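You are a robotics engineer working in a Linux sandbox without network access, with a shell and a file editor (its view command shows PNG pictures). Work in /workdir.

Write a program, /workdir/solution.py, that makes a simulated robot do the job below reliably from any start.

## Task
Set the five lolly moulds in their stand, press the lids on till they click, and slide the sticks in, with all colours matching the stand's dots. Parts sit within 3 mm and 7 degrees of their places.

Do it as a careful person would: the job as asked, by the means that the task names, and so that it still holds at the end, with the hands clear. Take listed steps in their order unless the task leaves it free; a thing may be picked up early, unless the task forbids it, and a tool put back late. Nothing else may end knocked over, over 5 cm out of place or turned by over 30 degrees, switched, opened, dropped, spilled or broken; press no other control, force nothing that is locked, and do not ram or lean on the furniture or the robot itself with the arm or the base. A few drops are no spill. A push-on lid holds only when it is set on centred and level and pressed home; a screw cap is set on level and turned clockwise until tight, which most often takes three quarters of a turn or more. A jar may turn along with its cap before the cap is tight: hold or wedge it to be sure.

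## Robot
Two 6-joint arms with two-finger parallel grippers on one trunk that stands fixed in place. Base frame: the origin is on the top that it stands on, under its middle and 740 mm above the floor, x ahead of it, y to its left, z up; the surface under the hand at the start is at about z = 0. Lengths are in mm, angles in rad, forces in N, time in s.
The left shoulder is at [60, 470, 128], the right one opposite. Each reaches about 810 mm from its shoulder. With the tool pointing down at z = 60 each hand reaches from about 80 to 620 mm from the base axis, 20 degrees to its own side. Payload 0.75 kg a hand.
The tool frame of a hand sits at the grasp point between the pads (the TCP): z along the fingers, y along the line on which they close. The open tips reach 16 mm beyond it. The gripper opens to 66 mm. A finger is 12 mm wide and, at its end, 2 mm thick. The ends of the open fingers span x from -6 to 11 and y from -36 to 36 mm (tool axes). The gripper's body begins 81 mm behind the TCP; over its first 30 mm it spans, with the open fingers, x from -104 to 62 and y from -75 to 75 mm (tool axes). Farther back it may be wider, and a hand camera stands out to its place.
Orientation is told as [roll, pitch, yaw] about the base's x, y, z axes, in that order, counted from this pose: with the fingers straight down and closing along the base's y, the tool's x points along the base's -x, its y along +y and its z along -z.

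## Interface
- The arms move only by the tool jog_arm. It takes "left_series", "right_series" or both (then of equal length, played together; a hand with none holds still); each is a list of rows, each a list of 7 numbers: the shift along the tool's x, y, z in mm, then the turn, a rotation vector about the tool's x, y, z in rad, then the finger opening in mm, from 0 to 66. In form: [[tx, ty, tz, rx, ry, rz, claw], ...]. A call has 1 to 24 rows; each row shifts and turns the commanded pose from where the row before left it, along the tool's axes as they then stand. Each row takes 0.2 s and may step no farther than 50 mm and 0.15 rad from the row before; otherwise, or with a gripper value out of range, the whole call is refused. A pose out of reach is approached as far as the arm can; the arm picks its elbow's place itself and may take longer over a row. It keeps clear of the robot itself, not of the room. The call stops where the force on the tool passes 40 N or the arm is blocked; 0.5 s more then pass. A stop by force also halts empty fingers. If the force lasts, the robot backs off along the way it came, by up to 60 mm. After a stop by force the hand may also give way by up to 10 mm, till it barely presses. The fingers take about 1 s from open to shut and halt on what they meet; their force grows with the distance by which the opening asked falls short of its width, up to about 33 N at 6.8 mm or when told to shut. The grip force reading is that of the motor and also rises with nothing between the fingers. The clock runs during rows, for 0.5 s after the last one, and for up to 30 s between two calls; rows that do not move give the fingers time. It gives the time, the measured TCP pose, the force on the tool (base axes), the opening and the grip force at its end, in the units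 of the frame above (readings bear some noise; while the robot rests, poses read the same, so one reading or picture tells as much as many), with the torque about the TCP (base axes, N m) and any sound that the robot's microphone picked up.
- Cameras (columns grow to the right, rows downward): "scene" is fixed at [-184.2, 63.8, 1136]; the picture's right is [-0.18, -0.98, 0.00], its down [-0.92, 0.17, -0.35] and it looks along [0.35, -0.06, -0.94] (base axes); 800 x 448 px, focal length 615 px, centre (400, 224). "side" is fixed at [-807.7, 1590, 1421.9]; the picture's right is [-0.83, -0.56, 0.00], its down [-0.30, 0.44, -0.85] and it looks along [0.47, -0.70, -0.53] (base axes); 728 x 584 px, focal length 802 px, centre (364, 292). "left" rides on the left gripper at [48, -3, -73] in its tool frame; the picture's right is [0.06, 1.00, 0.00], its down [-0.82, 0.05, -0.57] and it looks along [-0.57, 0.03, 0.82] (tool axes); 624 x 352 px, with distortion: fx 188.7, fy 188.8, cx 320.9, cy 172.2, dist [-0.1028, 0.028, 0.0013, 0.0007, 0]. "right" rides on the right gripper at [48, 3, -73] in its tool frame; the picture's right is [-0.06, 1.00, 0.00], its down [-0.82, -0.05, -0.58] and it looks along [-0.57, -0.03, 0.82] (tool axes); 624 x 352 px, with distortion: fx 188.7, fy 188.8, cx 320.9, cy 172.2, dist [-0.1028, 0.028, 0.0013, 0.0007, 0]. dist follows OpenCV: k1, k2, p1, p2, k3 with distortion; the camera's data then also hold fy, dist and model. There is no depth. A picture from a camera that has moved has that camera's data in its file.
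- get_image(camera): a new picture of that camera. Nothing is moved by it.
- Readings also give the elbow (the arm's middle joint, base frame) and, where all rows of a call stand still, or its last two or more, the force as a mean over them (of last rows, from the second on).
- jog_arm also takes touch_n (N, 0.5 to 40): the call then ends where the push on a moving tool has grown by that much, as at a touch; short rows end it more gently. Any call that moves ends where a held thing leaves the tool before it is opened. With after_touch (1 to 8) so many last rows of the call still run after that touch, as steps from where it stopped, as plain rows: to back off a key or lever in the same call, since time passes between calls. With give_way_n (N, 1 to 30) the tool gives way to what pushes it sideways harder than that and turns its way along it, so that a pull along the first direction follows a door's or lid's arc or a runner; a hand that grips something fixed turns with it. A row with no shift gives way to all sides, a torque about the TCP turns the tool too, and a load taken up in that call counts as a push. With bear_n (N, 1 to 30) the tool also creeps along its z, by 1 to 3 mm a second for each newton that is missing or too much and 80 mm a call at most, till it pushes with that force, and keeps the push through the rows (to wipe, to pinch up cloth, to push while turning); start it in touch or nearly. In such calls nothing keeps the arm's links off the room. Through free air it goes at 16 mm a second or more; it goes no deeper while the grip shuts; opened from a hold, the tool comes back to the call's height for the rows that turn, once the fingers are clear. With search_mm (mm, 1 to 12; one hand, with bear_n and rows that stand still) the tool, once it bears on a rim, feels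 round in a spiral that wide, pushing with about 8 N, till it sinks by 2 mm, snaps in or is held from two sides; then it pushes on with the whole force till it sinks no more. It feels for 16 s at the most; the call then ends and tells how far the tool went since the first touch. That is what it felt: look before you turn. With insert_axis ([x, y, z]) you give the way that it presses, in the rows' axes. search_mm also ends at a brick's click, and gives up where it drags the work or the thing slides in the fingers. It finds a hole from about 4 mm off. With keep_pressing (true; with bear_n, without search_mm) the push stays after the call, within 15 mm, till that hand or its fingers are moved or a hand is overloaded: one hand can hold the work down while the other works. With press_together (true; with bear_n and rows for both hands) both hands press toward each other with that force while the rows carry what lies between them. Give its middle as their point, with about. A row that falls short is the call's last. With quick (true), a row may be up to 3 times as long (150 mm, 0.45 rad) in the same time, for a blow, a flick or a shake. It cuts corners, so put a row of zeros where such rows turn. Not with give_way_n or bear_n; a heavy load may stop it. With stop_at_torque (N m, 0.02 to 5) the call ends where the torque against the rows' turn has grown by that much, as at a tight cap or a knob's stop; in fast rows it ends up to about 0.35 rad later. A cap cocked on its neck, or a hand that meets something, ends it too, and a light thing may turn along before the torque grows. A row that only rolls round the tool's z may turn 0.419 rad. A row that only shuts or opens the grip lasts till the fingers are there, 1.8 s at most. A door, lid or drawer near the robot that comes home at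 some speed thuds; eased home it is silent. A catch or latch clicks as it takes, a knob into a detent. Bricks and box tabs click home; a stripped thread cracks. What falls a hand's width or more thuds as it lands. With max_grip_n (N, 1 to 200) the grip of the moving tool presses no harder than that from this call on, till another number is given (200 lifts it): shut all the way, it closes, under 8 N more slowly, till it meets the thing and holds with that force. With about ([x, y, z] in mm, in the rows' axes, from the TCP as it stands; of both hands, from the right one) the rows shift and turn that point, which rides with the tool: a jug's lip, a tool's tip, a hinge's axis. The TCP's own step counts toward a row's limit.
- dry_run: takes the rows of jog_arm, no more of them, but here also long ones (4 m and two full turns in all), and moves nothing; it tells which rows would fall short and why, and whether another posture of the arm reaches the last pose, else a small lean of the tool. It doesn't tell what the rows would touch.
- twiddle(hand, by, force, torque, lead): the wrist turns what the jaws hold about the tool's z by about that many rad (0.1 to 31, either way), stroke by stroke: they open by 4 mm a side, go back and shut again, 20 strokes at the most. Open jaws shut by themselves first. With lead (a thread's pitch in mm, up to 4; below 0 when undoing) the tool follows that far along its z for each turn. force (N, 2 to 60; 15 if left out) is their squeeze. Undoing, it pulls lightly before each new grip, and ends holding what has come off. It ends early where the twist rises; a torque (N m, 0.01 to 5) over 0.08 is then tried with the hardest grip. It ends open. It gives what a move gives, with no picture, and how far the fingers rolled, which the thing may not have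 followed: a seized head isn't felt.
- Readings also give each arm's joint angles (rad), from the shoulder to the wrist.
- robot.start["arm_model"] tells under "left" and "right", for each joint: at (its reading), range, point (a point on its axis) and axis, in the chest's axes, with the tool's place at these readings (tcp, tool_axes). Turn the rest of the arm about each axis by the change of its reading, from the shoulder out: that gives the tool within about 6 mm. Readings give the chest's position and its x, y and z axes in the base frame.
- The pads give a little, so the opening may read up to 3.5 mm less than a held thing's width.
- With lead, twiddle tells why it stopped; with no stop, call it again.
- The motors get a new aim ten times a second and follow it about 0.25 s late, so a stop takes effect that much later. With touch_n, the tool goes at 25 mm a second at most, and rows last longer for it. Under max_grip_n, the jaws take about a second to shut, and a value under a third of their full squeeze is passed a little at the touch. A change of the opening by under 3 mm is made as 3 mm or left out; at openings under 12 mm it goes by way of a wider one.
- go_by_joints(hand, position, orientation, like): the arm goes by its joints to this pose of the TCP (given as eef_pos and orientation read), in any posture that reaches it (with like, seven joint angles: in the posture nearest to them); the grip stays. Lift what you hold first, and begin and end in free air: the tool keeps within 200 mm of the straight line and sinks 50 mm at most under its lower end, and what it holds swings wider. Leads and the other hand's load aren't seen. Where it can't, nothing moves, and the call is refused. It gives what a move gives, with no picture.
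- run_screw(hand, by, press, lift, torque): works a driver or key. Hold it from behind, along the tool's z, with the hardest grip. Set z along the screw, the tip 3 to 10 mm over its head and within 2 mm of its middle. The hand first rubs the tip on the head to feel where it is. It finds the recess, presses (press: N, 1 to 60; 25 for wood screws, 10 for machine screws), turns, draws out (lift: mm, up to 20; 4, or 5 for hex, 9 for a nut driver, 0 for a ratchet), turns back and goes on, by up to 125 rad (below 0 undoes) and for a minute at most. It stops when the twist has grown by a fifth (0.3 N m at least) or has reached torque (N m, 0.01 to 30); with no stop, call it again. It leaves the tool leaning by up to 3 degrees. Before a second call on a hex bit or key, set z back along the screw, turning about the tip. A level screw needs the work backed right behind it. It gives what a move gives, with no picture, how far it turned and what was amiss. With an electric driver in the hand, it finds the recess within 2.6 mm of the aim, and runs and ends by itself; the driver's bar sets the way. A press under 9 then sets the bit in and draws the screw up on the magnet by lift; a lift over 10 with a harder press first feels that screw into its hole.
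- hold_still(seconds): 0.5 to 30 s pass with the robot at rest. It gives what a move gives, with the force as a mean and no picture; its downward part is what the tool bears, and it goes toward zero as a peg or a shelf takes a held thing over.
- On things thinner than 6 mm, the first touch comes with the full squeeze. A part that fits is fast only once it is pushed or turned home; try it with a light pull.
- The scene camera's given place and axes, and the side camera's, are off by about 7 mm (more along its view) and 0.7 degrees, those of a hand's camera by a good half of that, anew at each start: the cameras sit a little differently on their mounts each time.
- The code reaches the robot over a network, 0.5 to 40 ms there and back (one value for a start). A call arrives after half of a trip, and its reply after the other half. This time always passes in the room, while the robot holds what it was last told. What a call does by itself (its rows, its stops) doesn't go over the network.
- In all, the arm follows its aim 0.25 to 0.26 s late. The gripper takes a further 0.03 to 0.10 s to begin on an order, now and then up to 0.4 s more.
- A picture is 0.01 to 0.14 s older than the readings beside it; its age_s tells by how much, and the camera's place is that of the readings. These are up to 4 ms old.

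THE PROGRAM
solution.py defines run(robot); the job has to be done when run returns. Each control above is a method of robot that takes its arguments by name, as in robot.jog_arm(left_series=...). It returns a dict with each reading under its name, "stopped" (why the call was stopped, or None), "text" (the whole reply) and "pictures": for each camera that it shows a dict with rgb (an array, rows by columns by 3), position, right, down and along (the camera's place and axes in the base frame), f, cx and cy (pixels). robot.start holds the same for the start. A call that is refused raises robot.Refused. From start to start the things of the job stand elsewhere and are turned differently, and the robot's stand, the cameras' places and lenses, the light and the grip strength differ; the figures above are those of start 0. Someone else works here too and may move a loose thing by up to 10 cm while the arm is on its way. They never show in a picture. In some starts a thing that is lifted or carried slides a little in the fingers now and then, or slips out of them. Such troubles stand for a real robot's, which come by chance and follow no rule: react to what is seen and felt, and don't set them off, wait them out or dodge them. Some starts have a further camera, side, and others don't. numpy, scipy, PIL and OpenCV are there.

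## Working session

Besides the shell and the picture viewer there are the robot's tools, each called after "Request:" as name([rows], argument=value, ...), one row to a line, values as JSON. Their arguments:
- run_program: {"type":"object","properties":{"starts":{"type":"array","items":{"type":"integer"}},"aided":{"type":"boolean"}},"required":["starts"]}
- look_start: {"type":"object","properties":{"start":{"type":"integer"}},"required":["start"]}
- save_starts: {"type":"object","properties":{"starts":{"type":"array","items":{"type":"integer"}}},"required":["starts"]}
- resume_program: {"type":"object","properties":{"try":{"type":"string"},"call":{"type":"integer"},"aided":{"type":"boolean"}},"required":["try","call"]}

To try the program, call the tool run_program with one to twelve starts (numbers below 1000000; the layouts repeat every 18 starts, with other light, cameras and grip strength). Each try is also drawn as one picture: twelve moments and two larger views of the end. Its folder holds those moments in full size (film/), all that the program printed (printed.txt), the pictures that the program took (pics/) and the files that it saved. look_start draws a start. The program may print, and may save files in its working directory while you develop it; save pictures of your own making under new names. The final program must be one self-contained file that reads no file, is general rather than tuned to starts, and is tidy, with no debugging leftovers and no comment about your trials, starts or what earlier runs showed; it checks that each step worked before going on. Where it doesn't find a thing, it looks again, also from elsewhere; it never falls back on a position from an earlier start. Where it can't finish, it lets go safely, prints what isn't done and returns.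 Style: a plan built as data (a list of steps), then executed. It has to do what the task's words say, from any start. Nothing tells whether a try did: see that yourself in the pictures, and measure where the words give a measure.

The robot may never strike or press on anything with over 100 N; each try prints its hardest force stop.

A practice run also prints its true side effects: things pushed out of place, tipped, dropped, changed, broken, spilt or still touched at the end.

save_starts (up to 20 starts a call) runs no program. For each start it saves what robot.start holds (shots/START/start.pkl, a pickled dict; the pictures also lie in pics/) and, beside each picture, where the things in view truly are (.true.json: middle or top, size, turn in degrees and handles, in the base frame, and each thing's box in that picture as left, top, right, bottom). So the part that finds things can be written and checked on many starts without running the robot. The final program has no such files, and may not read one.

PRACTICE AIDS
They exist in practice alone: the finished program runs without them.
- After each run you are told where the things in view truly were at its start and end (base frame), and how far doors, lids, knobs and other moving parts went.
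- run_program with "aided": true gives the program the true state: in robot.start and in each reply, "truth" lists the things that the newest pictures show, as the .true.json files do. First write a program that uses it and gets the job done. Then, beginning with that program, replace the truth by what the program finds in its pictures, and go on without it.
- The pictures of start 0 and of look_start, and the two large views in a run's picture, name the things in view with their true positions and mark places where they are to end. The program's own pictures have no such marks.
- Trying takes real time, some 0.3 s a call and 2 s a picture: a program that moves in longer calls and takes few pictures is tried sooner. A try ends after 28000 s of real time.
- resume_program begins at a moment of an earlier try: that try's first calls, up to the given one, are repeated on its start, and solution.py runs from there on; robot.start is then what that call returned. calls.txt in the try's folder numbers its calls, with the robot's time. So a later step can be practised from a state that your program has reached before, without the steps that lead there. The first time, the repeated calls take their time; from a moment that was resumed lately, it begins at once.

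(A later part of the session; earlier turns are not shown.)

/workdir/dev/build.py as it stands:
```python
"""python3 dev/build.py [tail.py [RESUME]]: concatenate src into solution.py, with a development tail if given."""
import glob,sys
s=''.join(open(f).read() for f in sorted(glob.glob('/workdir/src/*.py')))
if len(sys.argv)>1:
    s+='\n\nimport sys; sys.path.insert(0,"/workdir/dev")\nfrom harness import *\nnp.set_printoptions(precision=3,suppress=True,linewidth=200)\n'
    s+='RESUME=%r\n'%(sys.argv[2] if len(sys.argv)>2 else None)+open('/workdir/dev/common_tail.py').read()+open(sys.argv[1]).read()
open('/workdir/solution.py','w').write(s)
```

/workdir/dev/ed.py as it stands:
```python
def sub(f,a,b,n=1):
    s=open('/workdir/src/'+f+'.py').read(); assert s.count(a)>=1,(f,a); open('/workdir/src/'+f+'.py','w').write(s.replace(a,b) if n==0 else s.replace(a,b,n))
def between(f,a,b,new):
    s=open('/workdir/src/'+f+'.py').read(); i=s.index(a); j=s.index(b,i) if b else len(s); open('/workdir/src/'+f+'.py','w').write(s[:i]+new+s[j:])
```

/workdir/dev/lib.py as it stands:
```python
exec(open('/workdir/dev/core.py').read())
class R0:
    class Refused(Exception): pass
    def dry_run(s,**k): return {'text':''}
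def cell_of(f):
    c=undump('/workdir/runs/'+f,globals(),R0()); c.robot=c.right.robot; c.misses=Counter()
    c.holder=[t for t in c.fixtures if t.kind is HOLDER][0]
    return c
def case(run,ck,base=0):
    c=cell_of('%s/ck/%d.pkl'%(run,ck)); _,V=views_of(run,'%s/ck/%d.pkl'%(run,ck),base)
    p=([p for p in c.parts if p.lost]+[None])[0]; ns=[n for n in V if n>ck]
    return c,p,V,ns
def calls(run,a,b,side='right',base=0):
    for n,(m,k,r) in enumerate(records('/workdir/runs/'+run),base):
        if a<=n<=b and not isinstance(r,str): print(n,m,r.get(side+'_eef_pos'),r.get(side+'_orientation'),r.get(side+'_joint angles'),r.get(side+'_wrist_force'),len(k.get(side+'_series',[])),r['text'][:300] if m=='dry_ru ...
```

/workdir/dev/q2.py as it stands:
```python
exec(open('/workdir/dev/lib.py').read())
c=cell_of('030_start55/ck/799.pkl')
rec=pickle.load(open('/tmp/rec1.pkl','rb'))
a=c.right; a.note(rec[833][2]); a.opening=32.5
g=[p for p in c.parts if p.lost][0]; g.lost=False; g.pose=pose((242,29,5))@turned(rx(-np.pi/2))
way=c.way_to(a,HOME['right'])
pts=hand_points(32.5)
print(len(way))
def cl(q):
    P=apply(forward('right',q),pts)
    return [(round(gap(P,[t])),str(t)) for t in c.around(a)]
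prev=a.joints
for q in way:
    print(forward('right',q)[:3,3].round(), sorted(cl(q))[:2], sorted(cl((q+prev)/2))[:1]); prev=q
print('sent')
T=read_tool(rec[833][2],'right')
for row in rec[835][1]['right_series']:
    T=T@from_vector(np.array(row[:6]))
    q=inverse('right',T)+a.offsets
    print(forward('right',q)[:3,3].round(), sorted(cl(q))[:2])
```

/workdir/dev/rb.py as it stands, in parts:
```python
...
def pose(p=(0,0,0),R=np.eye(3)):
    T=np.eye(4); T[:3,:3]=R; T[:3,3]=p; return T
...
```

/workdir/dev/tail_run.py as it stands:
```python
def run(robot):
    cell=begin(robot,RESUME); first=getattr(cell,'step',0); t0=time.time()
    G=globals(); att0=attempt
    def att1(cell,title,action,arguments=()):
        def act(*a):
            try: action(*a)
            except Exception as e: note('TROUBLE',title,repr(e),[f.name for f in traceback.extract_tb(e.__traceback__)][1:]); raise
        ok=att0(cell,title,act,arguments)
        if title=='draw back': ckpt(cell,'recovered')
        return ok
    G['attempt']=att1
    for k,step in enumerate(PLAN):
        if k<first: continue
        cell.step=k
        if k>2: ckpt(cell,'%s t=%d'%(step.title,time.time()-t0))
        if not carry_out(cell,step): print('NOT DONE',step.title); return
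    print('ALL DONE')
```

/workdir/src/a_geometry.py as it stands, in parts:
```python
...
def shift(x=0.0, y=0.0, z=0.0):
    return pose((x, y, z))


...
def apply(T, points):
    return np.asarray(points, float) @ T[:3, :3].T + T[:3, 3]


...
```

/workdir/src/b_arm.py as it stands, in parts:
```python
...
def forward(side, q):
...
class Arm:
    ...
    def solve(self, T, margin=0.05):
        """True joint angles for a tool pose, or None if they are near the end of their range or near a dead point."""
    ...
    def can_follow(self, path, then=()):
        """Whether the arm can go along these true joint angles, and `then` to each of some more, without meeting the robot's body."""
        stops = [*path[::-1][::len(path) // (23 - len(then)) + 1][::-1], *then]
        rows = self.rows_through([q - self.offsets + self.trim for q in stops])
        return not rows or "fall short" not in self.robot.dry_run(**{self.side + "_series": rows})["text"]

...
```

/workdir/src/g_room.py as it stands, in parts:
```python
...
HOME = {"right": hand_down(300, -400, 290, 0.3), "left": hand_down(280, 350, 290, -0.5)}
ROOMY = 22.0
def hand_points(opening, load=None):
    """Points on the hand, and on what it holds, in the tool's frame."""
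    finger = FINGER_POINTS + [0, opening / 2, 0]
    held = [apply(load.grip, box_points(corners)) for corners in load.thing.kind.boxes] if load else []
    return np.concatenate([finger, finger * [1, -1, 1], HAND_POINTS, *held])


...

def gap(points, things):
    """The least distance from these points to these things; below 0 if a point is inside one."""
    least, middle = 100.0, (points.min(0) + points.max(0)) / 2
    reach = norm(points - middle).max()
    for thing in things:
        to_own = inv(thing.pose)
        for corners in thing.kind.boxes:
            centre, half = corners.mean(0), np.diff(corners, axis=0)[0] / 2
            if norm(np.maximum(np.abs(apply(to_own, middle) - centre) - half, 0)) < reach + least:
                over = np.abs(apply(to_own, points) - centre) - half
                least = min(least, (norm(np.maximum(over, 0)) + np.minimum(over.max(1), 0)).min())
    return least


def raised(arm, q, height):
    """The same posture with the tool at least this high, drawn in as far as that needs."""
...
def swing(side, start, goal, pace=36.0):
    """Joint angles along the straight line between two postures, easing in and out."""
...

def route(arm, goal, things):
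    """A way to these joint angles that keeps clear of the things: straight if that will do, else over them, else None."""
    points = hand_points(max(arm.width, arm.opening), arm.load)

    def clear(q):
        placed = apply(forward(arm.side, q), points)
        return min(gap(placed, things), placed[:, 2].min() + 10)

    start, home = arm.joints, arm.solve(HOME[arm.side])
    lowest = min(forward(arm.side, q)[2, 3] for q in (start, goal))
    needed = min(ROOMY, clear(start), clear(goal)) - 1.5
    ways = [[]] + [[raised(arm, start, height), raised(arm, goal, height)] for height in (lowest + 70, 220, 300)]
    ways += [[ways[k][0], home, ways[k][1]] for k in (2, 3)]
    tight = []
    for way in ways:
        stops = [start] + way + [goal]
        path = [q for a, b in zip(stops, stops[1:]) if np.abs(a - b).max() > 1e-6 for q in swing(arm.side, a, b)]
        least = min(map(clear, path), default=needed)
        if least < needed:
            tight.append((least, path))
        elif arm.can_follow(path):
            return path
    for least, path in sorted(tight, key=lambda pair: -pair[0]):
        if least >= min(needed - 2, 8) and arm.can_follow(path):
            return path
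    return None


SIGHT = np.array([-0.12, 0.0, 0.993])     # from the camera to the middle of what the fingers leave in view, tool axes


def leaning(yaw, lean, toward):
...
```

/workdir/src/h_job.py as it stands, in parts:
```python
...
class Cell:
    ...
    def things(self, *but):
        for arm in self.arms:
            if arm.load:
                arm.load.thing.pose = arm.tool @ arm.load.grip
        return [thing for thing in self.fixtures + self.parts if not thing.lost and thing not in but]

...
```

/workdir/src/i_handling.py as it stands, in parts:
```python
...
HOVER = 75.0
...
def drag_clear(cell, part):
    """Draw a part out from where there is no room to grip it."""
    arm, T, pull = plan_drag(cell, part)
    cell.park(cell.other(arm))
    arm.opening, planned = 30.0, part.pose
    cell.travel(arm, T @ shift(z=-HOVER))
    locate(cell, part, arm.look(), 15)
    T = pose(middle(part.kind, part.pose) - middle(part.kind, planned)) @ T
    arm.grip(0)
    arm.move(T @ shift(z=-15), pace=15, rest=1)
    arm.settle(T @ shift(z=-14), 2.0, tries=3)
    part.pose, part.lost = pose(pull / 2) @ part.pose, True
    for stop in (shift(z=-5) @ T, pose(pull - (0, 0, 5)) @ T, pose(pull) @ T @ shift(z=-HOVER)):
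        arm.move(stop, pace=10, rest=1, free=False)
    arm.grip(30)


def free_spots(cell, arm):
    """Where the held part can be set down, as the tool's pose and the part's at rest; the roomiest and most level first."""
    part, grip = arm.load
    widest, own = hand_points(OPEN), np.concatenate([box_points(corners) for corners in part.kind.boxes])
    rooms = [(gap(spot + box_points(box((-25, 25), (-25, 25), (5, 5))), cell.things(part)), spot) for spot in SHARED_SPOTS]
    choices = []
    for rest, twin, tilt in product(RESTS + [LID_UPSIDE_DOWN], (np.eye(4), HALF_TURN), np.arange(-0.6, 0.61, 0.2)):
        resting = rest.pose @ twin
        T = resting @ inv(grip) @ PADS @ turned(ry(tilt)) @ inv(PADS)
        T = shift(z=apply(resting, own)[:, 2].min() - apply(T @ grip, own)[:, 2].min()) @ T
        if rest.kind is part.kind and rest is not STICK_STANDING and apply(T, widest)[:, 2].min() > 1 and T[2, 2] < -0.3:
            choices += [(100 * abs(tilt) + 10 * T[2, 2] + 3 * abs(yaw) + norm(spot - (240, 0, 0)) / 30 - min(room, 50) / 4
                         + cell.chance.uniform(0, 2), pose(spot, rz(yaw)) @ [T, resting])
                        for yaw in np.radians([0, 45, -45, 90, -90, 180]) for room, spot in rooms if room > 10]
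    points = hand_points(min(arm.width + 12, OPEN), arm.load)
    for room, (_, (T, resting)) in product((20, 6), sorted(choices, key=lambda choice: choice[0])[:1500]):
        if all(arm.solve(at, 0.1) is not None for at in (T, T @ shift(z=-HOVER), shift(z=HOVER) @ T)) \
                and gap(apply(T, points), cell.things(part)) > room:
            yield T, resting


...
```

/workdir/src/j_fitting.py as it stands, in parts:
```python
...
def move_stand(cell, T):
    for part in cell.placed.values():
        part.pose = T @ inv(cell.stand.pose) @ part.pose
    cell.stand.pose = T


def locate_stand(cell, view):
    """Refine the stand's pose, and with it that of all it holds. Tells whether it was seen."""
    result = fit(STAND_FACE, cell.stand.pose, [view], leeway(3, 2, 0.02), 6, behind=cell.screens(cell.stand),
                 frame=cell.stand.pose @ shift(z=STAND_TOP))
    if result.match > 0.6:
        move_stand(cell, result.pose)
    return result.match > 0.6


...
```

```bash
cd /workdir && cat > /tmp/e1.py <<'E'
exec(open('/workdir/dev/ed.py').read())
sub('g_room','''def gap(points, things):
    """The least distance from these points to these things; below 0 if a point is inside one."""
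    least, middle = 100.0, (points.min(0) + points.max(0)) / 2''','''def gap(points, things, most=100.0):
    """The least distance from these points to these things, up to `most`; below 0 if a point is inside one."""
    least, middle = most, (points.min(0) + points.max(0)) / 2''')
s=open('/workdir/src/g_room.py').read()
a=s.index('def route('); b=s.index('SIGHT = ')
s=s[:a]+'''def route(arm, goal, things):
    """A way to these joint angles that keeps clear of the things: straight if that will do, else over them, else None.

    It may come as near to a thing as its start or its goal is to that same thing.
    """
    points = hand_points(max(arm.width, arm.opening), arm.load)

    def rooms(postures):
        """The least distance from each thing, and from the table."""
        placed = [apply(forward(arm.side, q), points) for q in postures]
        return np.min([[gap(there, [thing], ROOMY) for thing in things] + [min(there[:, 2].min() + 10, ROOMY)] for there in placed], axis=0)

    start, home = arm.joints, arm.solve(HOME[arm.side])
    lowest = min(forward(arm.side, q)[2, 3] for q in (start, goal))
    needed = rooms([start, goal]) - 1.5
    ways = [[]] + [[raised(arm, start, height), raised(arm, goal, height)] for height in (lowest + 70, 220, 300)]
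    ways += [[ways[k][0], home, ways[k][1]] for k in (2, 3)]
    tight = []
    for way in ways:
        stops = [start] + way + [goal]
        path = [q for a, b in zip(stops, stops[1:]) if np.abs(a - b).max() > 1e-6 for q in swing(arm.side, a, b)]
        least = rooms([start] + [q for a, b in zip([start] + path, path) for q in ((a + b) / 2, b)])
        if (least >= needed).all():
            if arm.can_follow(path):
                return path
        elif (least >= np.minimum(needed - 2, 8)).all():
            tight.append(((needed - least).max(), path))
    return next((path for _, path in sorted(tight, key=lambda pair: pair[0]) if arm.can_follow(path)), None)


'''+s[b:]
open('/workdir/src/g_room.py','w').write(s)
sub('j_fitting','''    if result.match > 0.6:
        move_stand(cell, result.pose)
    return result.match > 0.6''','''    seen = result.match > 0.6 and result.count > 25
    if seen:
        move_stand(cell, result.pose)
    return seen''')
sub('i_handling','''                and gap(apply(T, points), cell.things(part)) > room:''','''                and all(gap(apply(at, points), cell.things(part)) > room for at in (T, T @ shift(z=-HOVER))):''')
sub('i_handling','''(shift(z=-5) @ T, pose(pull - (0, 0, 5)) @ T, pose(pull) @ T @ shift(z=-HOVER))''','''(shift(z=-5) @ T, pose(pull - (0, 0, 9)) @ T, pose(pull) @ T @ shift(z=-HOVER))''')
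E
python3 /tmp/e1.py && time python3 dev/q2.py | head -24; grep -n "fit locate_stand" runs/026*/log.txt | awk '{print $8}' | sort -n | uniq -c | head -30
```

```text
18
[193.  20.  98.] [(-11, 'trunk'), (76, 'green stick')] [(-11, 'trunk')]
[193.  20. 133.] [(-11, 'trunk'), (100, 'blue lid')] [(-10, 'trunk')]
[192.  19. 150.] [(-11, 'trunk'), (100, 'blue lid')] [(-11, 'trunk')]
[211.   5. 157.] [(10, 'trunk'), (96, 'stand')] [(-1, 'trunk')]
[244. -24. 170.] [(50, 'trunk'), (74, 'red lid')] [(30, 'trunk')]
[273. -56. 182.] [(40, 'red stick'), (58, 'red lid')] [(56, 'red stick')]
[297. -90. 194.] [(29, 'red stick'), (56, 'orange stick')] [(28, 'red stick')]
[ 317. -125.  205.] [(36, 'red stick'), (44, 'orange stick')] [(34, 'red stick')]
[ 331. -160.  216.] [(51, 'orange stick'), (55, 'red stick')] [(43, 'red stick')]
[ 341. -194.  226.] [(63, 'orange stick'), (68, 'yellow stick')] [(56, 'orange stick')]
[ 346. -228.  236.] [(72, 'yellow stick'), (85, 'orange stick')] [(68, 'yellow stick')]
[ 348. -261.  246.] [(85, 'yellow stick'), (100, 'blue lid')] [(78, 'yellow stick')]
[ 346. -292.  255.] [(100, 'blue lid'), (100, 'blue stick')] [(95, 'yellow stick')]
[ 340. -320.  263.] [(100, 'blue lid'), (100, 'blue stick')] [(100, 'blue lid')]
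[ 332. -347.  271.] [(100, 'blue lid'), (100, 'blue stick')] [(100, 'blue lid')]
[ 320. -370.  279.] [(100, 'blue lid'), (100, 'blue stick')] [(100, 'blue lid')]
[ 307. -391.  286.] [(100, 'blue lid'), (100, 'blue stick')] [(100, 'blue lid')]
[ 300. -400.  290.] [(100, 'blue lid'), (100, 'blue stick')] [(100, 'blue lid')]
sent
[216.   0.  85.] [(14, 'trunk'), (57, 'green stick')]
[233. -13.  94.] [(33, 'trunk'), (48, 'stand')]
[249. -26. 103.] [(34, 'stand'), (49, 'red lid')]
[264. -41. 112.] [(23, 'stand'), (34, 'red lid')]
      7 0
      1 6
      1 7
      1 8
      2 9
      2 10
      2 11
      1 12
      1 13
      1 16
      1 18
      1 19
      3 20
      1 21
      1 23
      1 24
      1 25
      2 28
      1 29
      1 46
      1 47
      1 48
      1 50
      1 56
      2 64
      1 69
      1 79
      1 80
      1 82
      1 83
real	0m1.065s
user	0m1.160s
sys	0m0.048s
```

```bash
cd /workdir && python3 dev/build.py dev/tail_run.py && python3 -c "import ast;ast.parse(open('solution.py').read())" && df -h /workdir | tail -1 && du -sh runs
```

```text
/dev/vda        252G  3.0G   79G   4% /
1.4G	runs
```

Request:
run_program(starts=[60,61,62,63,64,65,66,67])

```text
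start 60: the program ran to its end; ended at 799 s after 648 calls; force stops 0; side effects: none; picture: runs/031_start60/film.png
truly, at the start (base frame, mm): lolly mould middle [174.0, -25.0, 12.0], turned 72.0 degrees; lolly stick middle [496.0, -496.0, 58.0], turned -91.0 degrees; lolly mould middle [348.0, -17.0, 12.0], turned 82.0 degrees; lolly stick middle [498.0, -394.0, 58.0], turned -91.0 degrees; lolly mould middle [458.0, -19.0, 12.0], turned 75.0 degrees; lolly stick middle [495.0, -530.0, 58.0], turned -91.0 degrees; lolly mould middle [276.0, 39.0, 12.0], turned 83.0 degrees; lolly stick middle [497.0, -462.0, 58.0], turned -91.0 degrees; lolly mould middle [308.0, 151.0, 12.0], turned 54.0 degrees; lolly stick middle [498.0, -428.0, 58.0], turned -91.0 degrees; mould lid middle [245.0, -405.0, 9.0], turned -138.0 degrees; mould lid middle [348.0, -480.0, 9.0], turned -155.0 degrees; mould lid middle [233.0, -263.0, 9.0], turned -129.0 degrees; mould lid middle [477.0, -178.0, 9.0], turned -171.0 degrees; mould lid middle [476.0, -284.0, 9.0], turned 140.0 degrees; ice block middle [470.0, 560.0, 44.0], turned -90.0 degrees
truly, at the end (base frame, mm): lolly mould middle [356.0, -265.0, 57.0], turned 90.0 degrees; lolly stick middle [356.0, -115.0, 98.0], turned -90.0 degrees; lolly mould middle [356.0, -164.0, 57.0], turned 90.0 degrees; lolly stick middle [356.0, -164.0, 98.0], turned -90.0 degrees; lolly mould middle [356.0, -114.0, 57.0], turned 90.0 degrees; lolly stick middle [355.0, -214.0, 98.0], turned -90.0 degrees; lolly mould middle [355.0, -315.0, 57.0], turned 90.0 degrees; lolly stick middle [356.0, -266.0, 98.0], turned -90.0 degrees; lolly mould middle [355.0, -214.0, 57.0], turned 90.0 degrees; lolly stick middle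 [356.0, -316.0, 98.0], turned -90.0 degrees; mould lid middle [356.0, -114.0, 103.0], turned -90.0 degrees; mould lid middle [356.0, -164.0, 103.0], turned -90.0 degrees; mould lid middle [355.0, -214.0, 103.0], turned 90.0 degrees; mould lid middle [356.0, -265.0, 103.0], turned -90.0 degrees; mould lid middle [355.0, -315.0, 103.0], turned 90.0 degrees; bottle cap middle [250.0, 328.0, 8.0], turned -90.0 degrees
set lid 1 on its mould: the red lid is not where it was
set lid 1 on its mould: the red lid is not where it was
ALL DONE

start 61: the program ran to its end; ended at 702 s after 570 calls; force stops 0; side effects: none; picture: runs/031_start61/film.png
truly, at the start (base frame, mm): lolly mould middle [117.0, -40.0, 12.0], turned 107.0 degrees; lolly stick middle [388.0, -435.0, 58.0], turned -94.0 degrees; lolly mould middle [295.0, 44.0, 12.0], turned 94.0 degrees; lolly stick middle [396.0, -333.0, 58.0], turned -94.0 degrees; lolly mould middle [421.0, 42.0, 12.0], turned 60.0 degrees; lolly stick middle [385.0, -469.0, 58.0], turned -94.0 degrees; lolly mould middle [218.0, 85.0, 12.0], turned 79.0 degrees; lolly stick middle [391.0, -401.0, 58.0], turned -94.0 degrees; lolly mould middle [287.0, 198.0, 12.0], turned 76.0 degrees; lolly stick middle [393.0, -367.0, 58.0], turned -94.0 degrees; mould lid middle [112.0, -314.0, 9.0], turned -19.0 degrees; mould lid middle [190.0, -354.0, 9.0], turned 69.0 degrees; mould lid middle [150.0, -157.0, 9.0], turned 81.0 degrees; mould lid middle [420.0, -93.0, 9.0], turned -94.0 degrees; mould lid middle [516.0, -446.0, 9.0], turned -137.0 degrees; short divider middle [385.0, 375.0, 35.0], turned -90.0 degrees
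truly, at the end (base frame, mm): lolly mould middle [306.0, -265.0, 57.0], turned 90.0 degrees; lolly stick middle [306.0, -65.0, 98.0], turned -91.0 degrees; lolly mould middle [306.0, -115.0, 57.0], turned 90.0 degrees; lolly stick middle [306.0, -115.0, 98.0], turned -91.0 degrees; lolly mould middle [306.0, -164.0, 57.0], turned 90.0 degrees; lolly stick middle [306.0, -164.0, 98.0], turned -90.0 degrees; lolly mould middle [306.0, -65.0, 57.0], turned 90.0 degrees; lolly stick middle [306.0, -216.0, 98.0], turned -90.0 degrees; lolly mould middle [306.0, -215.0, 57.0], turned 90.0 degrees; lolly stick middle [306.0, -265.0, 98.0], turned -91.0 degrees; mould lid middle [306.0, -65.0, 103.0], turned -90.0 degrees; mould lid middle [306.0, -115.0, 103.0], turned 90.0 degrees; mould lid middle [306.0, -164.0, 103.0], turned -90.0 degrees; mould lid middle [306.0, -215.0, 103.0], turned -90.0 degrees; mould lid middle [306.0, -265.0, 103.0], turned 90.0 degrees; short divider middle [349.0, 375.0, 35.0], turned -90.0 degrees
ALL DONE

start 62: the program ran to its end; ended at 749 s after 626 calls; force stops 0; side effects: none; picture: runs/031_start62/film.png
truly, at the start (base frame, mm): lolly mould middle [204.0, -99.0, 12.0], turned 76.0 degrees; lolly stick middle [450.0, -522.0, 58.0], turned -79.0 degrees; lolly mould middle [331.0, -19.0, 12.0], turned 95.0 degrees; lolly stick middle [430.0, -422.0, 58.0], turned -79.0 degrees; lolly mould middle [417.0, -6.0, 12.0], turned 86.0 degrees; lolly stick middle [456.0, -555.0, 58.0], turned -79.0 degrees; lolly mould middle [190.0, 74.0, 12.0], turned 113.0 degrees; lolly stick middle [443.0, -488.0, 58.0], turned -79.0 degrees; lolly mould middle [519.0, 124.0, 12.0], turned 119.0 degrees; lolly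 stick middle [437.0, -455.0, 58.0], turned -79.0 degrees; mould lid middle [313.0, -459.0, 9.0], turned -132.0 degrees; mould lid middle [241.0, -335.0, 9.0], turned -129.0 degrees; mould lid middle [223.0, -493.0, 9.0], turned -174.0 degrees; mould lid middle [244.0, -249.0, 9.0], turned 53.0 degrees; mould lid middle [151.0, -341.0, 9.0], turned -67.0 degrees; ice block middle [470.0, 560.0, 44.0], turned -90.0 degrees
truly, at the end (base frame, mm): lolly mould middle [356.0, -214.0, 57.0], turned 90.0 degrees; lolly stick middle [355.0, -116.0, 98.0], turned -89.0 degrees; lolly mould middle [356.0, -265.0, 57.0], turned 90.0 degrees; lolly stick middle [355.0, -166.0, 98.0], turned -91.0 degrees; lolly mould middle [355.0, -165.0, 57.0], turned 90.0 degrees; lolly stick middle [356.0, -214.0, 98.0], turned -90.0 degrees; lolly mould middle [356.0, -314.0, 57.0], turned 90.0 degrees; lolly stick middle [357.0, -265.0, 99.0], turned -89.0 degrees; lolly mould middle [356.0, -115.0, 57.0], turned 90.0 degrees; lolly stick middle [356.0, -314.0, 98.0], turned -89.0 degrees; mould lid middle [356.0, -115.0, 103.0], turned -90.0 degrees; mould lid middle [355.0, -165.0, 103.0], turned 90.0 degrees; mould lid middle [356.0, -214.0, 103.0], turned -90.0 degrees; mould lid middle [356.0, -265.0, 104.0], turned 90.0 degrees; mould lid middle [356.0, -314.0, 103.0], turned -90.0 degrees; short divider middle [399.0, 325.0, 35.0], turned -90.0 degrees
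set lid 3 on its mould: the right arm fell short
set lid 5 on its mould: the right arm fell short
ALL DONE

start 63: the program ran to its end; ended at 747 s after 607 calls; force stops 0; side effects: none; picture: runs/031_start63/film.png
truly, at the start (base frame, mm): lolly mould middle [137.0, 10.0, 12.0], turned 56.0 degrees; lolly stick middle [337.0, -442.0, 58.0], turned -108.0 degrees; lolly mould middle [313.0, 52.0, 12.0], turned 87.0 degrees; lolly stick middle [369.0, -345.0, 58.0], turned -108.0 degrees; lolly mould middle [410.0, 41.0, 12.0], turned 101.0 degrees; lolly stick middle [326.0, -474.0, 58.0], turned -108.0 degrees; lolly mould middle [301.0, 194.0, 12.0], turned 84.0 degrees; lolly stick middle [348.0, -409.0, 58.0], turned -108.0 degrees; lolly mould middle [413.0, 161.0, 12.0], turned 54.0 degrees; lolly stick middle [359.0, -377.0, 58.0], turned -108.0 degrees; mould lid middle [204.0, -277.0, 9.0], turned -103.0 degrees; mould lid middle [253.0, -508.0, 9.0], turned -47.0 degrees; mould lid middle [156.0, -205.0, 9.0], turned 23.0 degrees; mould lid middle [547.0, -408.0, 9.0], turned 127.0 degrees; mould lid middle [230.0, -416.0, 9.0], turned -60.0 degrees; short divider middle [399.0, 375.0, 35.0], turned -90.0 degrees
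truly, at the end (base frame, mm): lolly mould middle [356.0, -215.0, 57.0], turned 90.0 degrees; lolly stick middle [354.0, -64.0, 98.0], turned 90.0 degrees; lolly mould middle [356.0, -115.0, 57.0], turned 90.0 degrees; lolly stick middle [356.0, -115.0, 98.0], turned -89.0 degrees; lolly mould middle [355.0, -64.0, 57.0], turned 90.0 degrees; lolly stick middle [356.0, -165.0, 98.0], turned -90.0 degrees; lolly mould middle [356.0, -265.0, 57.0], turned 90.0 degrees; lolly stick middle [356.0, -216.0, 98.0], turned -91.0 degrees; lolly mould middle [356.0, -165.0, 57.0], turned 90.0 degrees; lolly stick middle [356.0, -266.0, 98.0], turned -89.0 degrees; mould lid middle [355.0, -64.0, 103.0], turned 90.0 degrees; mould lid middle [356.0, -115.0, 103.0], turned 90.0 degrees; mould lid middle [356.0, -165.0, 103.0], turned 90.0 degrees; mould lid middle [356.0, -215.0, 103.0], turned -90.0 degrees; mould lid middle [356.0, -265.0, 103.0], turned -90.0 degrees; stick holder middle [345.0, -409.0, 32.0], turned -108.0 degrees
set lid 5 on its mould: the right arm fell short
ALL DONE

start 64: the program ran to its end; ended at 771 s after 628 calls; force stops 0; side effects: none; picture: runs/031_start64/film.png
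truly, at the start (base frame, mm): lolly mould middle [151.0, -50.0, 12.0], turned 113.0 degrees; lolly stick middle [406.0, -528.0, 58.0], turned -98.0 degrees; lolly mould middle [284.0, -62.0, 12.0], turned 99.0 degrees; lolly stick middle [420.0, -427.0, 58.0], turned -98.0 degrees; lolly mould middle [411.0, -173.0, 12.0], turned 69.0 degrees; lolly stick middle [401.0, -562.0, 58.0], turned -98.0 degrees; lolly mould middle [194.0, 87.0, 12.0], turned 117.0 degrees; lolly stick middle [411.0, -494.0, 58.0], turned -98.0 degrees; lolly mould middle [385.0, -22.0, 12.0], turned 109.0 degrees; lolly stick middle [415.0, -461.0, 58.0], turned -98.0 degrees; mould lid middle [311.0, -566.0, 9.0], turned -1.0 degrees; mould lid middle [189.0, -369.0, 9.0], turned 70.0 degrees; mould lid middle [402.0, -364.0, 9.0], turned -120.0 degrees; mould lid middle [246.0, -536.0, 9.0], turned 126.0 degrees; mould lid middle [113.0, -605.0, 9.0], turned -56.0 degrees; ice block middle [420.0, 510.0, 44.0], turned -90.0 degrees
truly, at the end (base frame, mm): lolly mould middle [306.0, -315.0, 57.0], turned 90.0 degrees; lolly stick middle [306.0, -165.0, 98.0], turned -90.0 degrees; lolly mould middle [306.0, -265.0, 57.0], turned 90.0 degrees; lolly stick middle [306.0, -215.0, 98.0], turned -90.0 degrees; lolly mould middle [306.0, -165.0, 57.0], turned 90.0 degrees; lolly stick middle [306.0, -265.0, 98.0], turned -91.0 degrees; lolly mould middle [306.0, -365.0, 57.0], turned 90.0 degrees; lolly stick middle [306.0, -314.0, 98.0], turned -90.0 degrees; lolly mould middle [306.0, -215.0, 57.0], turned 90.0 degrees; lolly stick middle [306.0, -365.0, 98.0], turned -90.0 degrees; mould lid middle [306.0, -165.0, 103.0], turned -90.0 degrees; mould lid middle [306.0, -215.0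, 103.0], turned 90.0 degrees; mould lid middle [306.0, -265.0, 103.0], turned -90.0 degrees; mould lid middle [306.0, -315.0, 103.0], turned 90.0 degrees; mould lid middle [306.0, -365.0, 103.0], turned 90.0 degrees; short divider middle [349.0, 275.0, 35.0], turned -90.0 degrees
set mould 5 in the stand: stopped in row 5 (left hand): the held thing left the tool
ALL DONE

start 65: the program ran to its end; ended at 727 s after 599 calls; force stops 0; side effects: none; picture: runs/031_start65/film.png
truly, at the start (base frame, mm): lolly mould middle [217.0, 33.0, 12.0], turned 77.0 degrees; lolly stick middle [327.0, -437.0, 58.0], turned -82.0 degrees; lolly mould middle [299.0, 56.0, 12.0], turned 83.0 degrees; lolly stick middle [313.0, -336.0, 58.0], turned -82.0 degrees; lolly mould middle [409.0, -41.0, 12.0], turned 79.0 degrees; lolly stick middle [332.0, -470.0, 58.0], turned -82.0 degrees; lolly mould middle [235.0, 190.0, 12.0], turned 79.0 degrees; lolly stick middle [323.0, -403.0, 58.0], turned -82.0 degrees; lolly mould middle [410.0, 172.0, 12.0], turned 89.0 degrees; lolly stick middle [318.0, -369.0, 58.0], turned -82.0 degrees; mould lid middle [408.0, -415.0, 9.0], turned 174.0 degrees; mould lid middle [410.0, -271.0, 9.0], turned 65.0 degrees; mould lid middle [186.0, -104.0, 9.0], turned -120.0 degrees; mould lid middle [183.0, -240.0, 9.0], turned 172.0 degrees; mould lid middle [157.0, -343.0, 9.0], turned 124.0 degrees; lolly stand middle [305.0, -165.0, 42.0], turned -90.0 degrees
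truly, at the end (base frame, mm): lolly mould middle [306.0, -165.0, 57.0], turned 90.0 degrees; lolly stick middle [305.0, -66.0, 98.0], turned -91.0 degrees; lolly mould middle [306.0, -115.0, 57.0], turned 90.0 degrees; lolly stick middle [306.0, -115.0, 98.0], turned -91.0 degrees; lolly mould middle [305.0, -65.0, 57.0], turned 90.0 degrees; lolly stick middle [306.0, -166.0, 98.0], turned -90.0 degrees; lolly mould middle [306.0, -215.0, 57.0], turned 90.0 degrees; lolly stick middle [306.0, -216.0, 98.0], turned -89.0 degrees; lolly mould middle [305.0, -265.0, 57.0], turned 90.0 degrees; lolly stick middle [305.0, -266.0, 98.0], turned -90.0 degrees; mould lid middle [305.0, -65.0, 103.0], turned -90.0 degrees; mould lid middle [306.0, -115.0, 103.0], turned -90.0 degrees; mould lid middle [306.0, -165.0, 103.0], turned 89.0 degrees; mould lid middle [306.0, -215.0, 103.0], turned 91.0 degrees; mould lid middle [305.0, -265.0, 103.0], turned 91.0 degrees; stick holder middle [321.0, -405.0, 32.0], turned -81.0 degrees
ALL DONE

start 66: the program ran to its end; ended at 704 s after 575 calls; force stops 0; side effects: none; picture: runs/031_start66/film.png
truly, at the start (base frame, mm): lolly mould middle [210.0, 59.0, 12.0], turned 75.0 degrees; lolly stick middle [459.0, -473.0, 58.0], turned -76.0 degrees; lolly mould middle [318.0, 50.0, 12.0], turned 79.0 degrees; lolly stick middle [434.0, -374.0, 58.0], turned -76.0 degrees; lolly mould middle [424.0, 52.0, 12.0], turned 81.0 degrees; lolly stick middle [467.0, -506.0, 58.0], turned -76.0 degrees; lolly mould middle [177.0, 168.0, 12.0], turned 94.0 degrees; lolly stick middle [450.0, -440.0, 58.0], turned -76.0 degrees; lolly mould middle [302.0, 169.0, 12.0], turned 120.0 degrees; lolly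 stick middle [442.0, -407.0, 58.0], turned -76.0 degrees; mould lid middle [355.0, -373.0, 9.0], turned 118.0 degrees; mould lid middle [266.0, -446.0, 9.0], turned 178.0 degrees; mould lid middle [215.0, -142.0, 9.0], turned 21.0 degrees; mould lid middle [236.0, -239.0, 9.0], turned 22.0 degrees; mould lid middle [145.0, -351.0, 9.0], turned -175.0 degrees; lolly stand middle [355.0, -165.0, 42.0], turned -90.0 degrees
truly, at the end (base frame, mm): lolly mould middle [355.0, -165.0, 57.0], turned 90.0 degrees; lolly stick middle [356.0, -64.0, 98.0], turned 90.0 degrees; lolly mould middle [356.0, -115.0, 57.0], turned 90.0 degrees; lolly stick middle [356.0, -115.0, 98.0], turned -90.0 degrees; lolly mould middle [355.0, -64.0, 57.0], turned 90.0 degrees; lolly stick middle [356.0, -165.0, 98.0], turned -90.0 degrees; lolly mould middle [356.0, -215.0, 57.0], turned 90.0 degrees; lolly stick middle [356.0, -215.0, 98.0], turned -91.0 degrees; lolly mould middle [355.0, -264.0, 57.0], turned 90.0 degrees; lolly stick middle [355.0, -265.0, 98.0], turned -91.0 degrees; mould lid middle [355.0, -64.0, 103.0], turned -90.0 degrees; mould lid middle [356.0, -115.0, 103.0], turned 90.0 degrees; mould lid middle [355.0, -165.0, 103.0], turned 90.0 degrees; mould lid middle [356.0, -215.0, 103.0], turned 90.0 degrees; mould lid middle [355.0, -264.0, 103.0], turned 90.0 degrees; bottle cap middle [250.0, 378.0, 8.0], turned -90.0 degrees
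ALL DONE

start 67: the program ran to its end; ended at 713 s after 605 calls; force stops 0; side effects: none; picture: runs/031_start67/film.png
truly, at the start (base frame, mm): lolly mould middle [210.0, -27.0, 12.0], turned 119.0 degrees; lolly stick middle [479.0, -382.0, 58.0], turned -85.0 degrees; lolly mould middle [316.0, 53.0, 12.0], turned 88.0 degrees; lolly stick middle [471.0, -280.0, 58.0], turned -85.0 degrees; lolly mould middle [411.0, 51.0, 12.0], turned 102.0 degrees; lolly stick middle [481.0, -415.0, 58.0], turned -85.0 degrees; lolly mould middle [256.0, 190.0, 12.0], turned 115.0 degrees; lolly stick middle [476.0, -348.0, 58.0], turned -85.0 degrees; lolly mould middle [361.0, 163.0, 12.0], turned 91.0 degrees; lolly stick middle [473.0, -314.0, 58.0], turned -85.0 degrees; mould lid middle [244.0, -181.0, 9.0], turned 79.0 degrees; mould lid middle [325.0, -368.0, 9.0], turned -158.0 degrees; mould lid middle [261.0, -501.0, 9.0], turned -26.0 degrees; mould lid middle [461.0, -217.0, 9.0], turned 169.0 degrees; mould lid middle [596.0, -456.0, 9.0], turned 92.0 degrees; short divider middle [399.0, 375.0, 35.0], turned -90.0 degrees
truly, at the end (base frame, mm): lolly mould middle [356.0, -265.0, 57.0], turned 90.0 degrees; lolly stick middle [355.0, -64.0, 98.0], turned 90.0 degrees; lolly mould middle [356.0, -114.0, 57.0], turned 90.0 degrees; lolly stick middle [356.0, -114.0, 98.0], turned -90.0 degrees; lolly mould middle [355.0, -64.0, 57.0], turned 90.0 degrees; lolly stick middle [356.0, -164.0, 98.0], turned -89.0 degrees; lolly mould middle [356.0, -216.0, 57.0], turned 90.0 degrees; lolly stick middle [356.0, -216.0, 98.0], turned -90.0 degrees; lolly mould middle [356.0, -164.0, 57.0], turned 90.0 degrees; lolly stick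 middle [356.0, -265.0, 98.0], turned -89.0 degrees; mould lid middle [355.0, -64.0, 103.0], turned 90.0 degrees; mould lid middle [356.0, -114.0, 103.0], turned 90.0 degrees; mould lid middle [356.0, -164.0, 103.0], turned -89.0 degrees; mould lid middle [356.0, -216.0, 103.0], turned 90.0 degrees; mould lid middle [356.0, -265.0, 103.0], turned -90.0 degrees; bottle cap middle [250.0, 378.0, 8.0], turned -90.0 degrees
ALL DONE
```

```bash
cd /workdir && for r in 60 62 63; do echo == $r; grep -n -B7 -A4 "TROUBLE" runs/031_start$r/log.txt | cut -c1-190; done; cat dev/common_tail.py | head -70
```

```text
== 60
127-320 fit locate_stand None m 1.00 n 222 [-0.6 -0.4 0.1 | 0.0 -0.0 -0.0] at [ 352.9 -221.4    0.2]
128-322 settle right 0 [0.4 0.8 -0.3 | 0.1 0.1 -0.2]
129-326 grip right 34.9 {} -> 34.3 0.0 None
130-328 fit locate_stand None m 1.00 n 189 [0.3 0.3 0.4 | 0.0 0.0 0.0] at [ 353.3 -221.1    0.6]
131-328 fit locate_seated None m 0.88 n 135 [-0.6 -0.5 -0.6 | -0.0 0.0 -0.3] at [ 352.  -321.5   99. ]
132-328 == ckpt set lid 1 on its mould t=444
133-332 fit locate red m 0.57 n 177 [0.1 -0.6 0.1 | -0.2 -0.1 0.8] at [ 241.1 -409.5   -1.4]
134:332 TROUBLE set lid 1 on its mould Trouble('the red lid is not where it was') ['set_lid', 'place', 'fetch', 'pick', 'locate']
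135-337 == ckpt recovered
136-352 fit look_closely red m 0.80 n 557 [-0.0 0.1 0.0 | 0.6 0.2 -0.1] at [ 240.6 -409.4   -0.2]
137-356 fit locate red m 0.63 n 176 [0.7 -0.3 1.0 | 0.1 0.1 -0.0] at [ 241.3 -409.7    0.7]
138-358 fit locate red m 0.01 n 181 [-0.3 -0.8 -0.1 | -0.0 0.0 0.0] at [ 241.  -410.5    0.7]
139:358 TROUBLE set lid 1 on its mould Trouble('the red lid is not where it was') ['set_lid', 'place', 'fetch', 'pick', 'locate']
140-364 == ckpt recovered
141-379 fit look_closely red m 0.76 n 562 [0.0 0.1 0.1 | 1.1 -0.4 0.2] at [ 322.1 -399.2   -0. ]
142-383 fit locate red m 0.71 n 154 [0.4 0.2 0.7 | 0.0 0.0 0.1] at [ 322.5 -399.1    0.7]
143-385 fit locate red m 0.84 n 154 [0.1 -0.1 -0.4 | 0.1 0.1 -0.2] at [ 322.5 -399.2    0.3]
== 62
133-371 fit locate_seated orange m 0.95 n 182 [0.4 0.2 1.2 | 0.0 -0.1 0.3] at [ 356.6 -161.7   95.3]
134-371 == ckpt press lid 2 till it clicks t=519
135-374 settle right 0 [-1.0 0.1 -0.7 | -0.3 -0.1 -0.0]
136-377 SOUND heard: snap
137-378 == ckpt set lid 3 on its mould t=528
138-382 fit locate yellow m 0.88 n 178 [-0.5 -0.4 3.1 | -0.1 -0.0 0.8] at [ 225.5 -490.6    1.4]
139-384 fit locate yellow m 1.00 n 181 [0.1 -0.4 -0.7 | -0.2 0.0 -0.2] at [ 225.6 -491.     0.7]
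140:385 TROUBLE set lid 3 on its mould Trouble('the right arm fell short') ['set_lid', 'place', 'fetch', 'pick', 'move', 'follow', 'send']
141-392 == ckpt recovered
142-398 fit locate yellow m 0.98 n 187 [0.1 -0.1 0.5 | 0.1 -0.3 0.0] at [ 225.8 -491.1    1.2]
143-400 fit locate yellow m 1.00 n 193 [0.1 -0.0 -0.5 | 0.1 0.1 0.0] at [ 225.9 -491.1    0.7]
144-402 settle right 1 [-1.1 -0.9 -1.0 | 0.3 -0.6 -0.3]
--
167-441 fit locate_stand None m 0.98 n 165 [-0.4 0.0 0.2 | 0.0 -0.0 0.2] at [ 355.6 -212.     0.6]
168-441 fit locate_seated green m 0.87 n 188 [0.1 0.4 0.6 | -0.1 0.0 -0.1] at [ 356.  -262.4   95.7]
169-441 == ckpt press lid 4 till it clicks t=593
170-444 settle right 0 [-0.5 -0.4 -0.6 | 0.1 -0.1 0.0]
171-447 == ckpt set lid 5 on its mould t=602
172-451 fit locate blue m 0.89 n 176 [0.0 -0.8 1.2 | 0.0 0.0 -1.0] at [ 152.7 -338.8    0.2]
173-453 fit locate blue m 0.94 n 183 [-0.2 0.3 -0.0 | 0.0 0.2 0.3] at [ 152.5 -338.6    0.2]
174:454 TROUBLE set lid 5 on its mould Trouble('the right arm fell short') ['set_lid', 'place', 'fetch', 'pick', 'move', 'follow', 'send']
175-462 == ckpt recovered
176-472 fit locate blue m 0.94 n 154 [0.5 -0.2 0.4 | -0.0 0.1 -0.2] at [ 152.9 -338.8    0.6]
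177-474 fit locate blue m 0.97 n 154 [0.1 -0.1 -0.3 | 0.0 0.1 0.1] at [ 153.  -338.9    0.3]
178-475 settle right 0 [0.9 0.8 1.2 | 0.1 0.2 0.1]
== 63
170-423 fit locate_seated green m 0.79 n 154 [0.3 -0.1 0.7 | 0.0 -0.0 -0.0] at [ 355.2 -212.2   95.6]
171-423 == ckpt press lid 4 till it clicks t=595
172-426 settle right 0 [-0.5 -0.7 -0.2 | 0.1 0.1 0.3]
173-429 SOUND heard: snap
174-430 == ckpt set lid 5 on its mould t=604
175-434 fit locate blue m 0.83 n 186 [-0.7 -0.2 0.8 | -0.2 -0.1 -0.1] at [ 228.9 -413.2   -0.1]
176-436 fit locate blue m 0.98 n 193 [0.3 0.3 0.2 | 0.1 0.0 -0.0] at [ 229.3 -412.9    0.1]
177:437 TROUBLE set lid 5 on its mould Trouble('the right arm fell short') ['set_lid', 'place', 'fetch', 'pick', 'move', 'follow', 'send']
178-445 == ckpt recovered
179-451 fit locate blue m 0.77 n 201 [-0.1 -0.6 0.2 | 0.2 -0.0 -0.7] at [ 229.1 -413.5    0.3]
180-453 fit locate blue m 0.89 n 184 [0.1 -0.2 -0.3 | -0.2 0.2 0.4] at [ 229.2 -413.7    0. ]
181-454 settle right 0 [-0.4 -0.6 -0.3 | -0.1 0.1 0.3]
import os, time, traceback
LOG=dict(n=0,ims=[])
def draw(view,items,size=300,pad=10,behind=(),label=''):
    U=[view.outline(s,T,behind) for s,T in items]; u=np.concatenate([x[1] for x in U])
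    if len(u)==0: u=np.array([[0,0],[624,352.]])
    c=(u.min(0)+u.max(0))/2; w=(u.max(0)-u.min(0)).max()+2*pad; k=size/w; A=np.array([[k,0,size/2-k*c[0]],[0,k,size/2-k*c[1]]])
    im=cv2.warpAffine(view.raw[:,:,::-1].copy(),A,(size,size),flags=cv2.INTER_CUBIC)
    for e,u,n,w in U:
        for a,o in zip(u@A[:,:2].T+A[:,2],e.outer): cv2.circle(im,tuple(np.round(a*8).astype(int).tolist()),7,(0,255,0) if o else (255,255,0),-1,cv2.LINE_AA,3)
    cv2.putText(im,str(label),(3,size-6),0,.45,(0,0,0),3); cv2.putText(im,str(label),(3,size-6),0,.45,(0,255,255),1)
    return im
def note(*a):
    LOG.setdefault('f',open('log.txt','w')) if 'f' not in LOG else 0
    print(LOG['base']+LOG['robot'].n,*a,file=LOG['f'],flush=True)
def fmt(v): return '['+' '.join('%.1f'%x for x in v[:3])+' | '+' '.join('%.1f'%np.degrees(x) for x in v[3:])+']'
def instrument(robot,base):
    LOG['robot']=robot; LOG['base']=base; G=globals(); fit0=G['fit']
    if getattr(fit0,'wrapped',0): return
    def fit1(shape,guess,views,lee,reach,colour=None,behind=(),frame=None):
        r=fit0(shape,guess,views,lee,reach,colour,behind,frame); f=sys._getframe(1); who=f.f_code.co_name
        if who in('fit_resting','<genexpr>','<listcomp>'): who=f.f_back.f_code.co_name
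        if who not in('find','<genexpr>','find_card'):
            F=guess if frame is None else frame; n=LOG['base']+LOG['robot'].n; LOG['n']+=1
            note('fit',who,colour,'m %.2f n %d'%(r.match,r.count),fmt(to_vector(inv(F)@r.pose@inv(guess)@F)),'at',r.pose[:3,3].round(1))
            os.makedirs('fits',exist_ok=True); cv2.imwrite('fits/%04d_%03d_%s.jpg'%(n,LOG['n'],who),draw(views[-1],[(shape,r.pose)],behind=behind,label='%d %s %.2f'%(n,who,r.match)))
        return r
    fit1.wrapped=1; G['fit']=fit1
    grip0=Arm.grip
    def grip1(s,o,**k):
        r=grip0(s,o,**k); note('grip',s.side,o,k,'->',s.width,s.grip_force,s.reply['stopped']); return r
    Arm.grip=grip1
    note0=Arm.note
    def note1(s,reply):
        note0(s,reply)
        if reply.get('stopped'): note('STOP',s.side,reply['stopped'])
        for l in reply['text'].splitlines():
            if 'sound' in l or 'heard' in l: note('SOUND',l[:200])
    Arm.note=note1
    settle0=Arm.settle
    def settle1(s,T,*a,**k):
        n=LOG['robot'].n; r=settle0(s,T,*a,**k); note('settle',s.side,LOG['robot'].n-n,fmt(to_vector(inv(T)@s.tool))); return r
    Arm.settle=settle1
def ckpt(cell,tag=''):
    n=LOG['base']+LOG['robot'].n; os.makedirs('ck',exist_ok=True)
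    for a in (cell.right,cell.left): a.reply=dict(a.reply,pictures={})
    dump(cell,'ck/%d.pkl'%n,globals()); note('== ckpt',tag)
def begin(robot,resume=None):
    if not isinstance(robot,Replay): robot=Recorder(robot)
    instrument(robot,int(os.path.basename(resume)[:-4]) if resume else 0)
    cell=undump('/workdir/runs/'+resume,globals(),robot) if resume else Cell(robot); cell.robot=robot; cell.misses=Counter(); return cell
```

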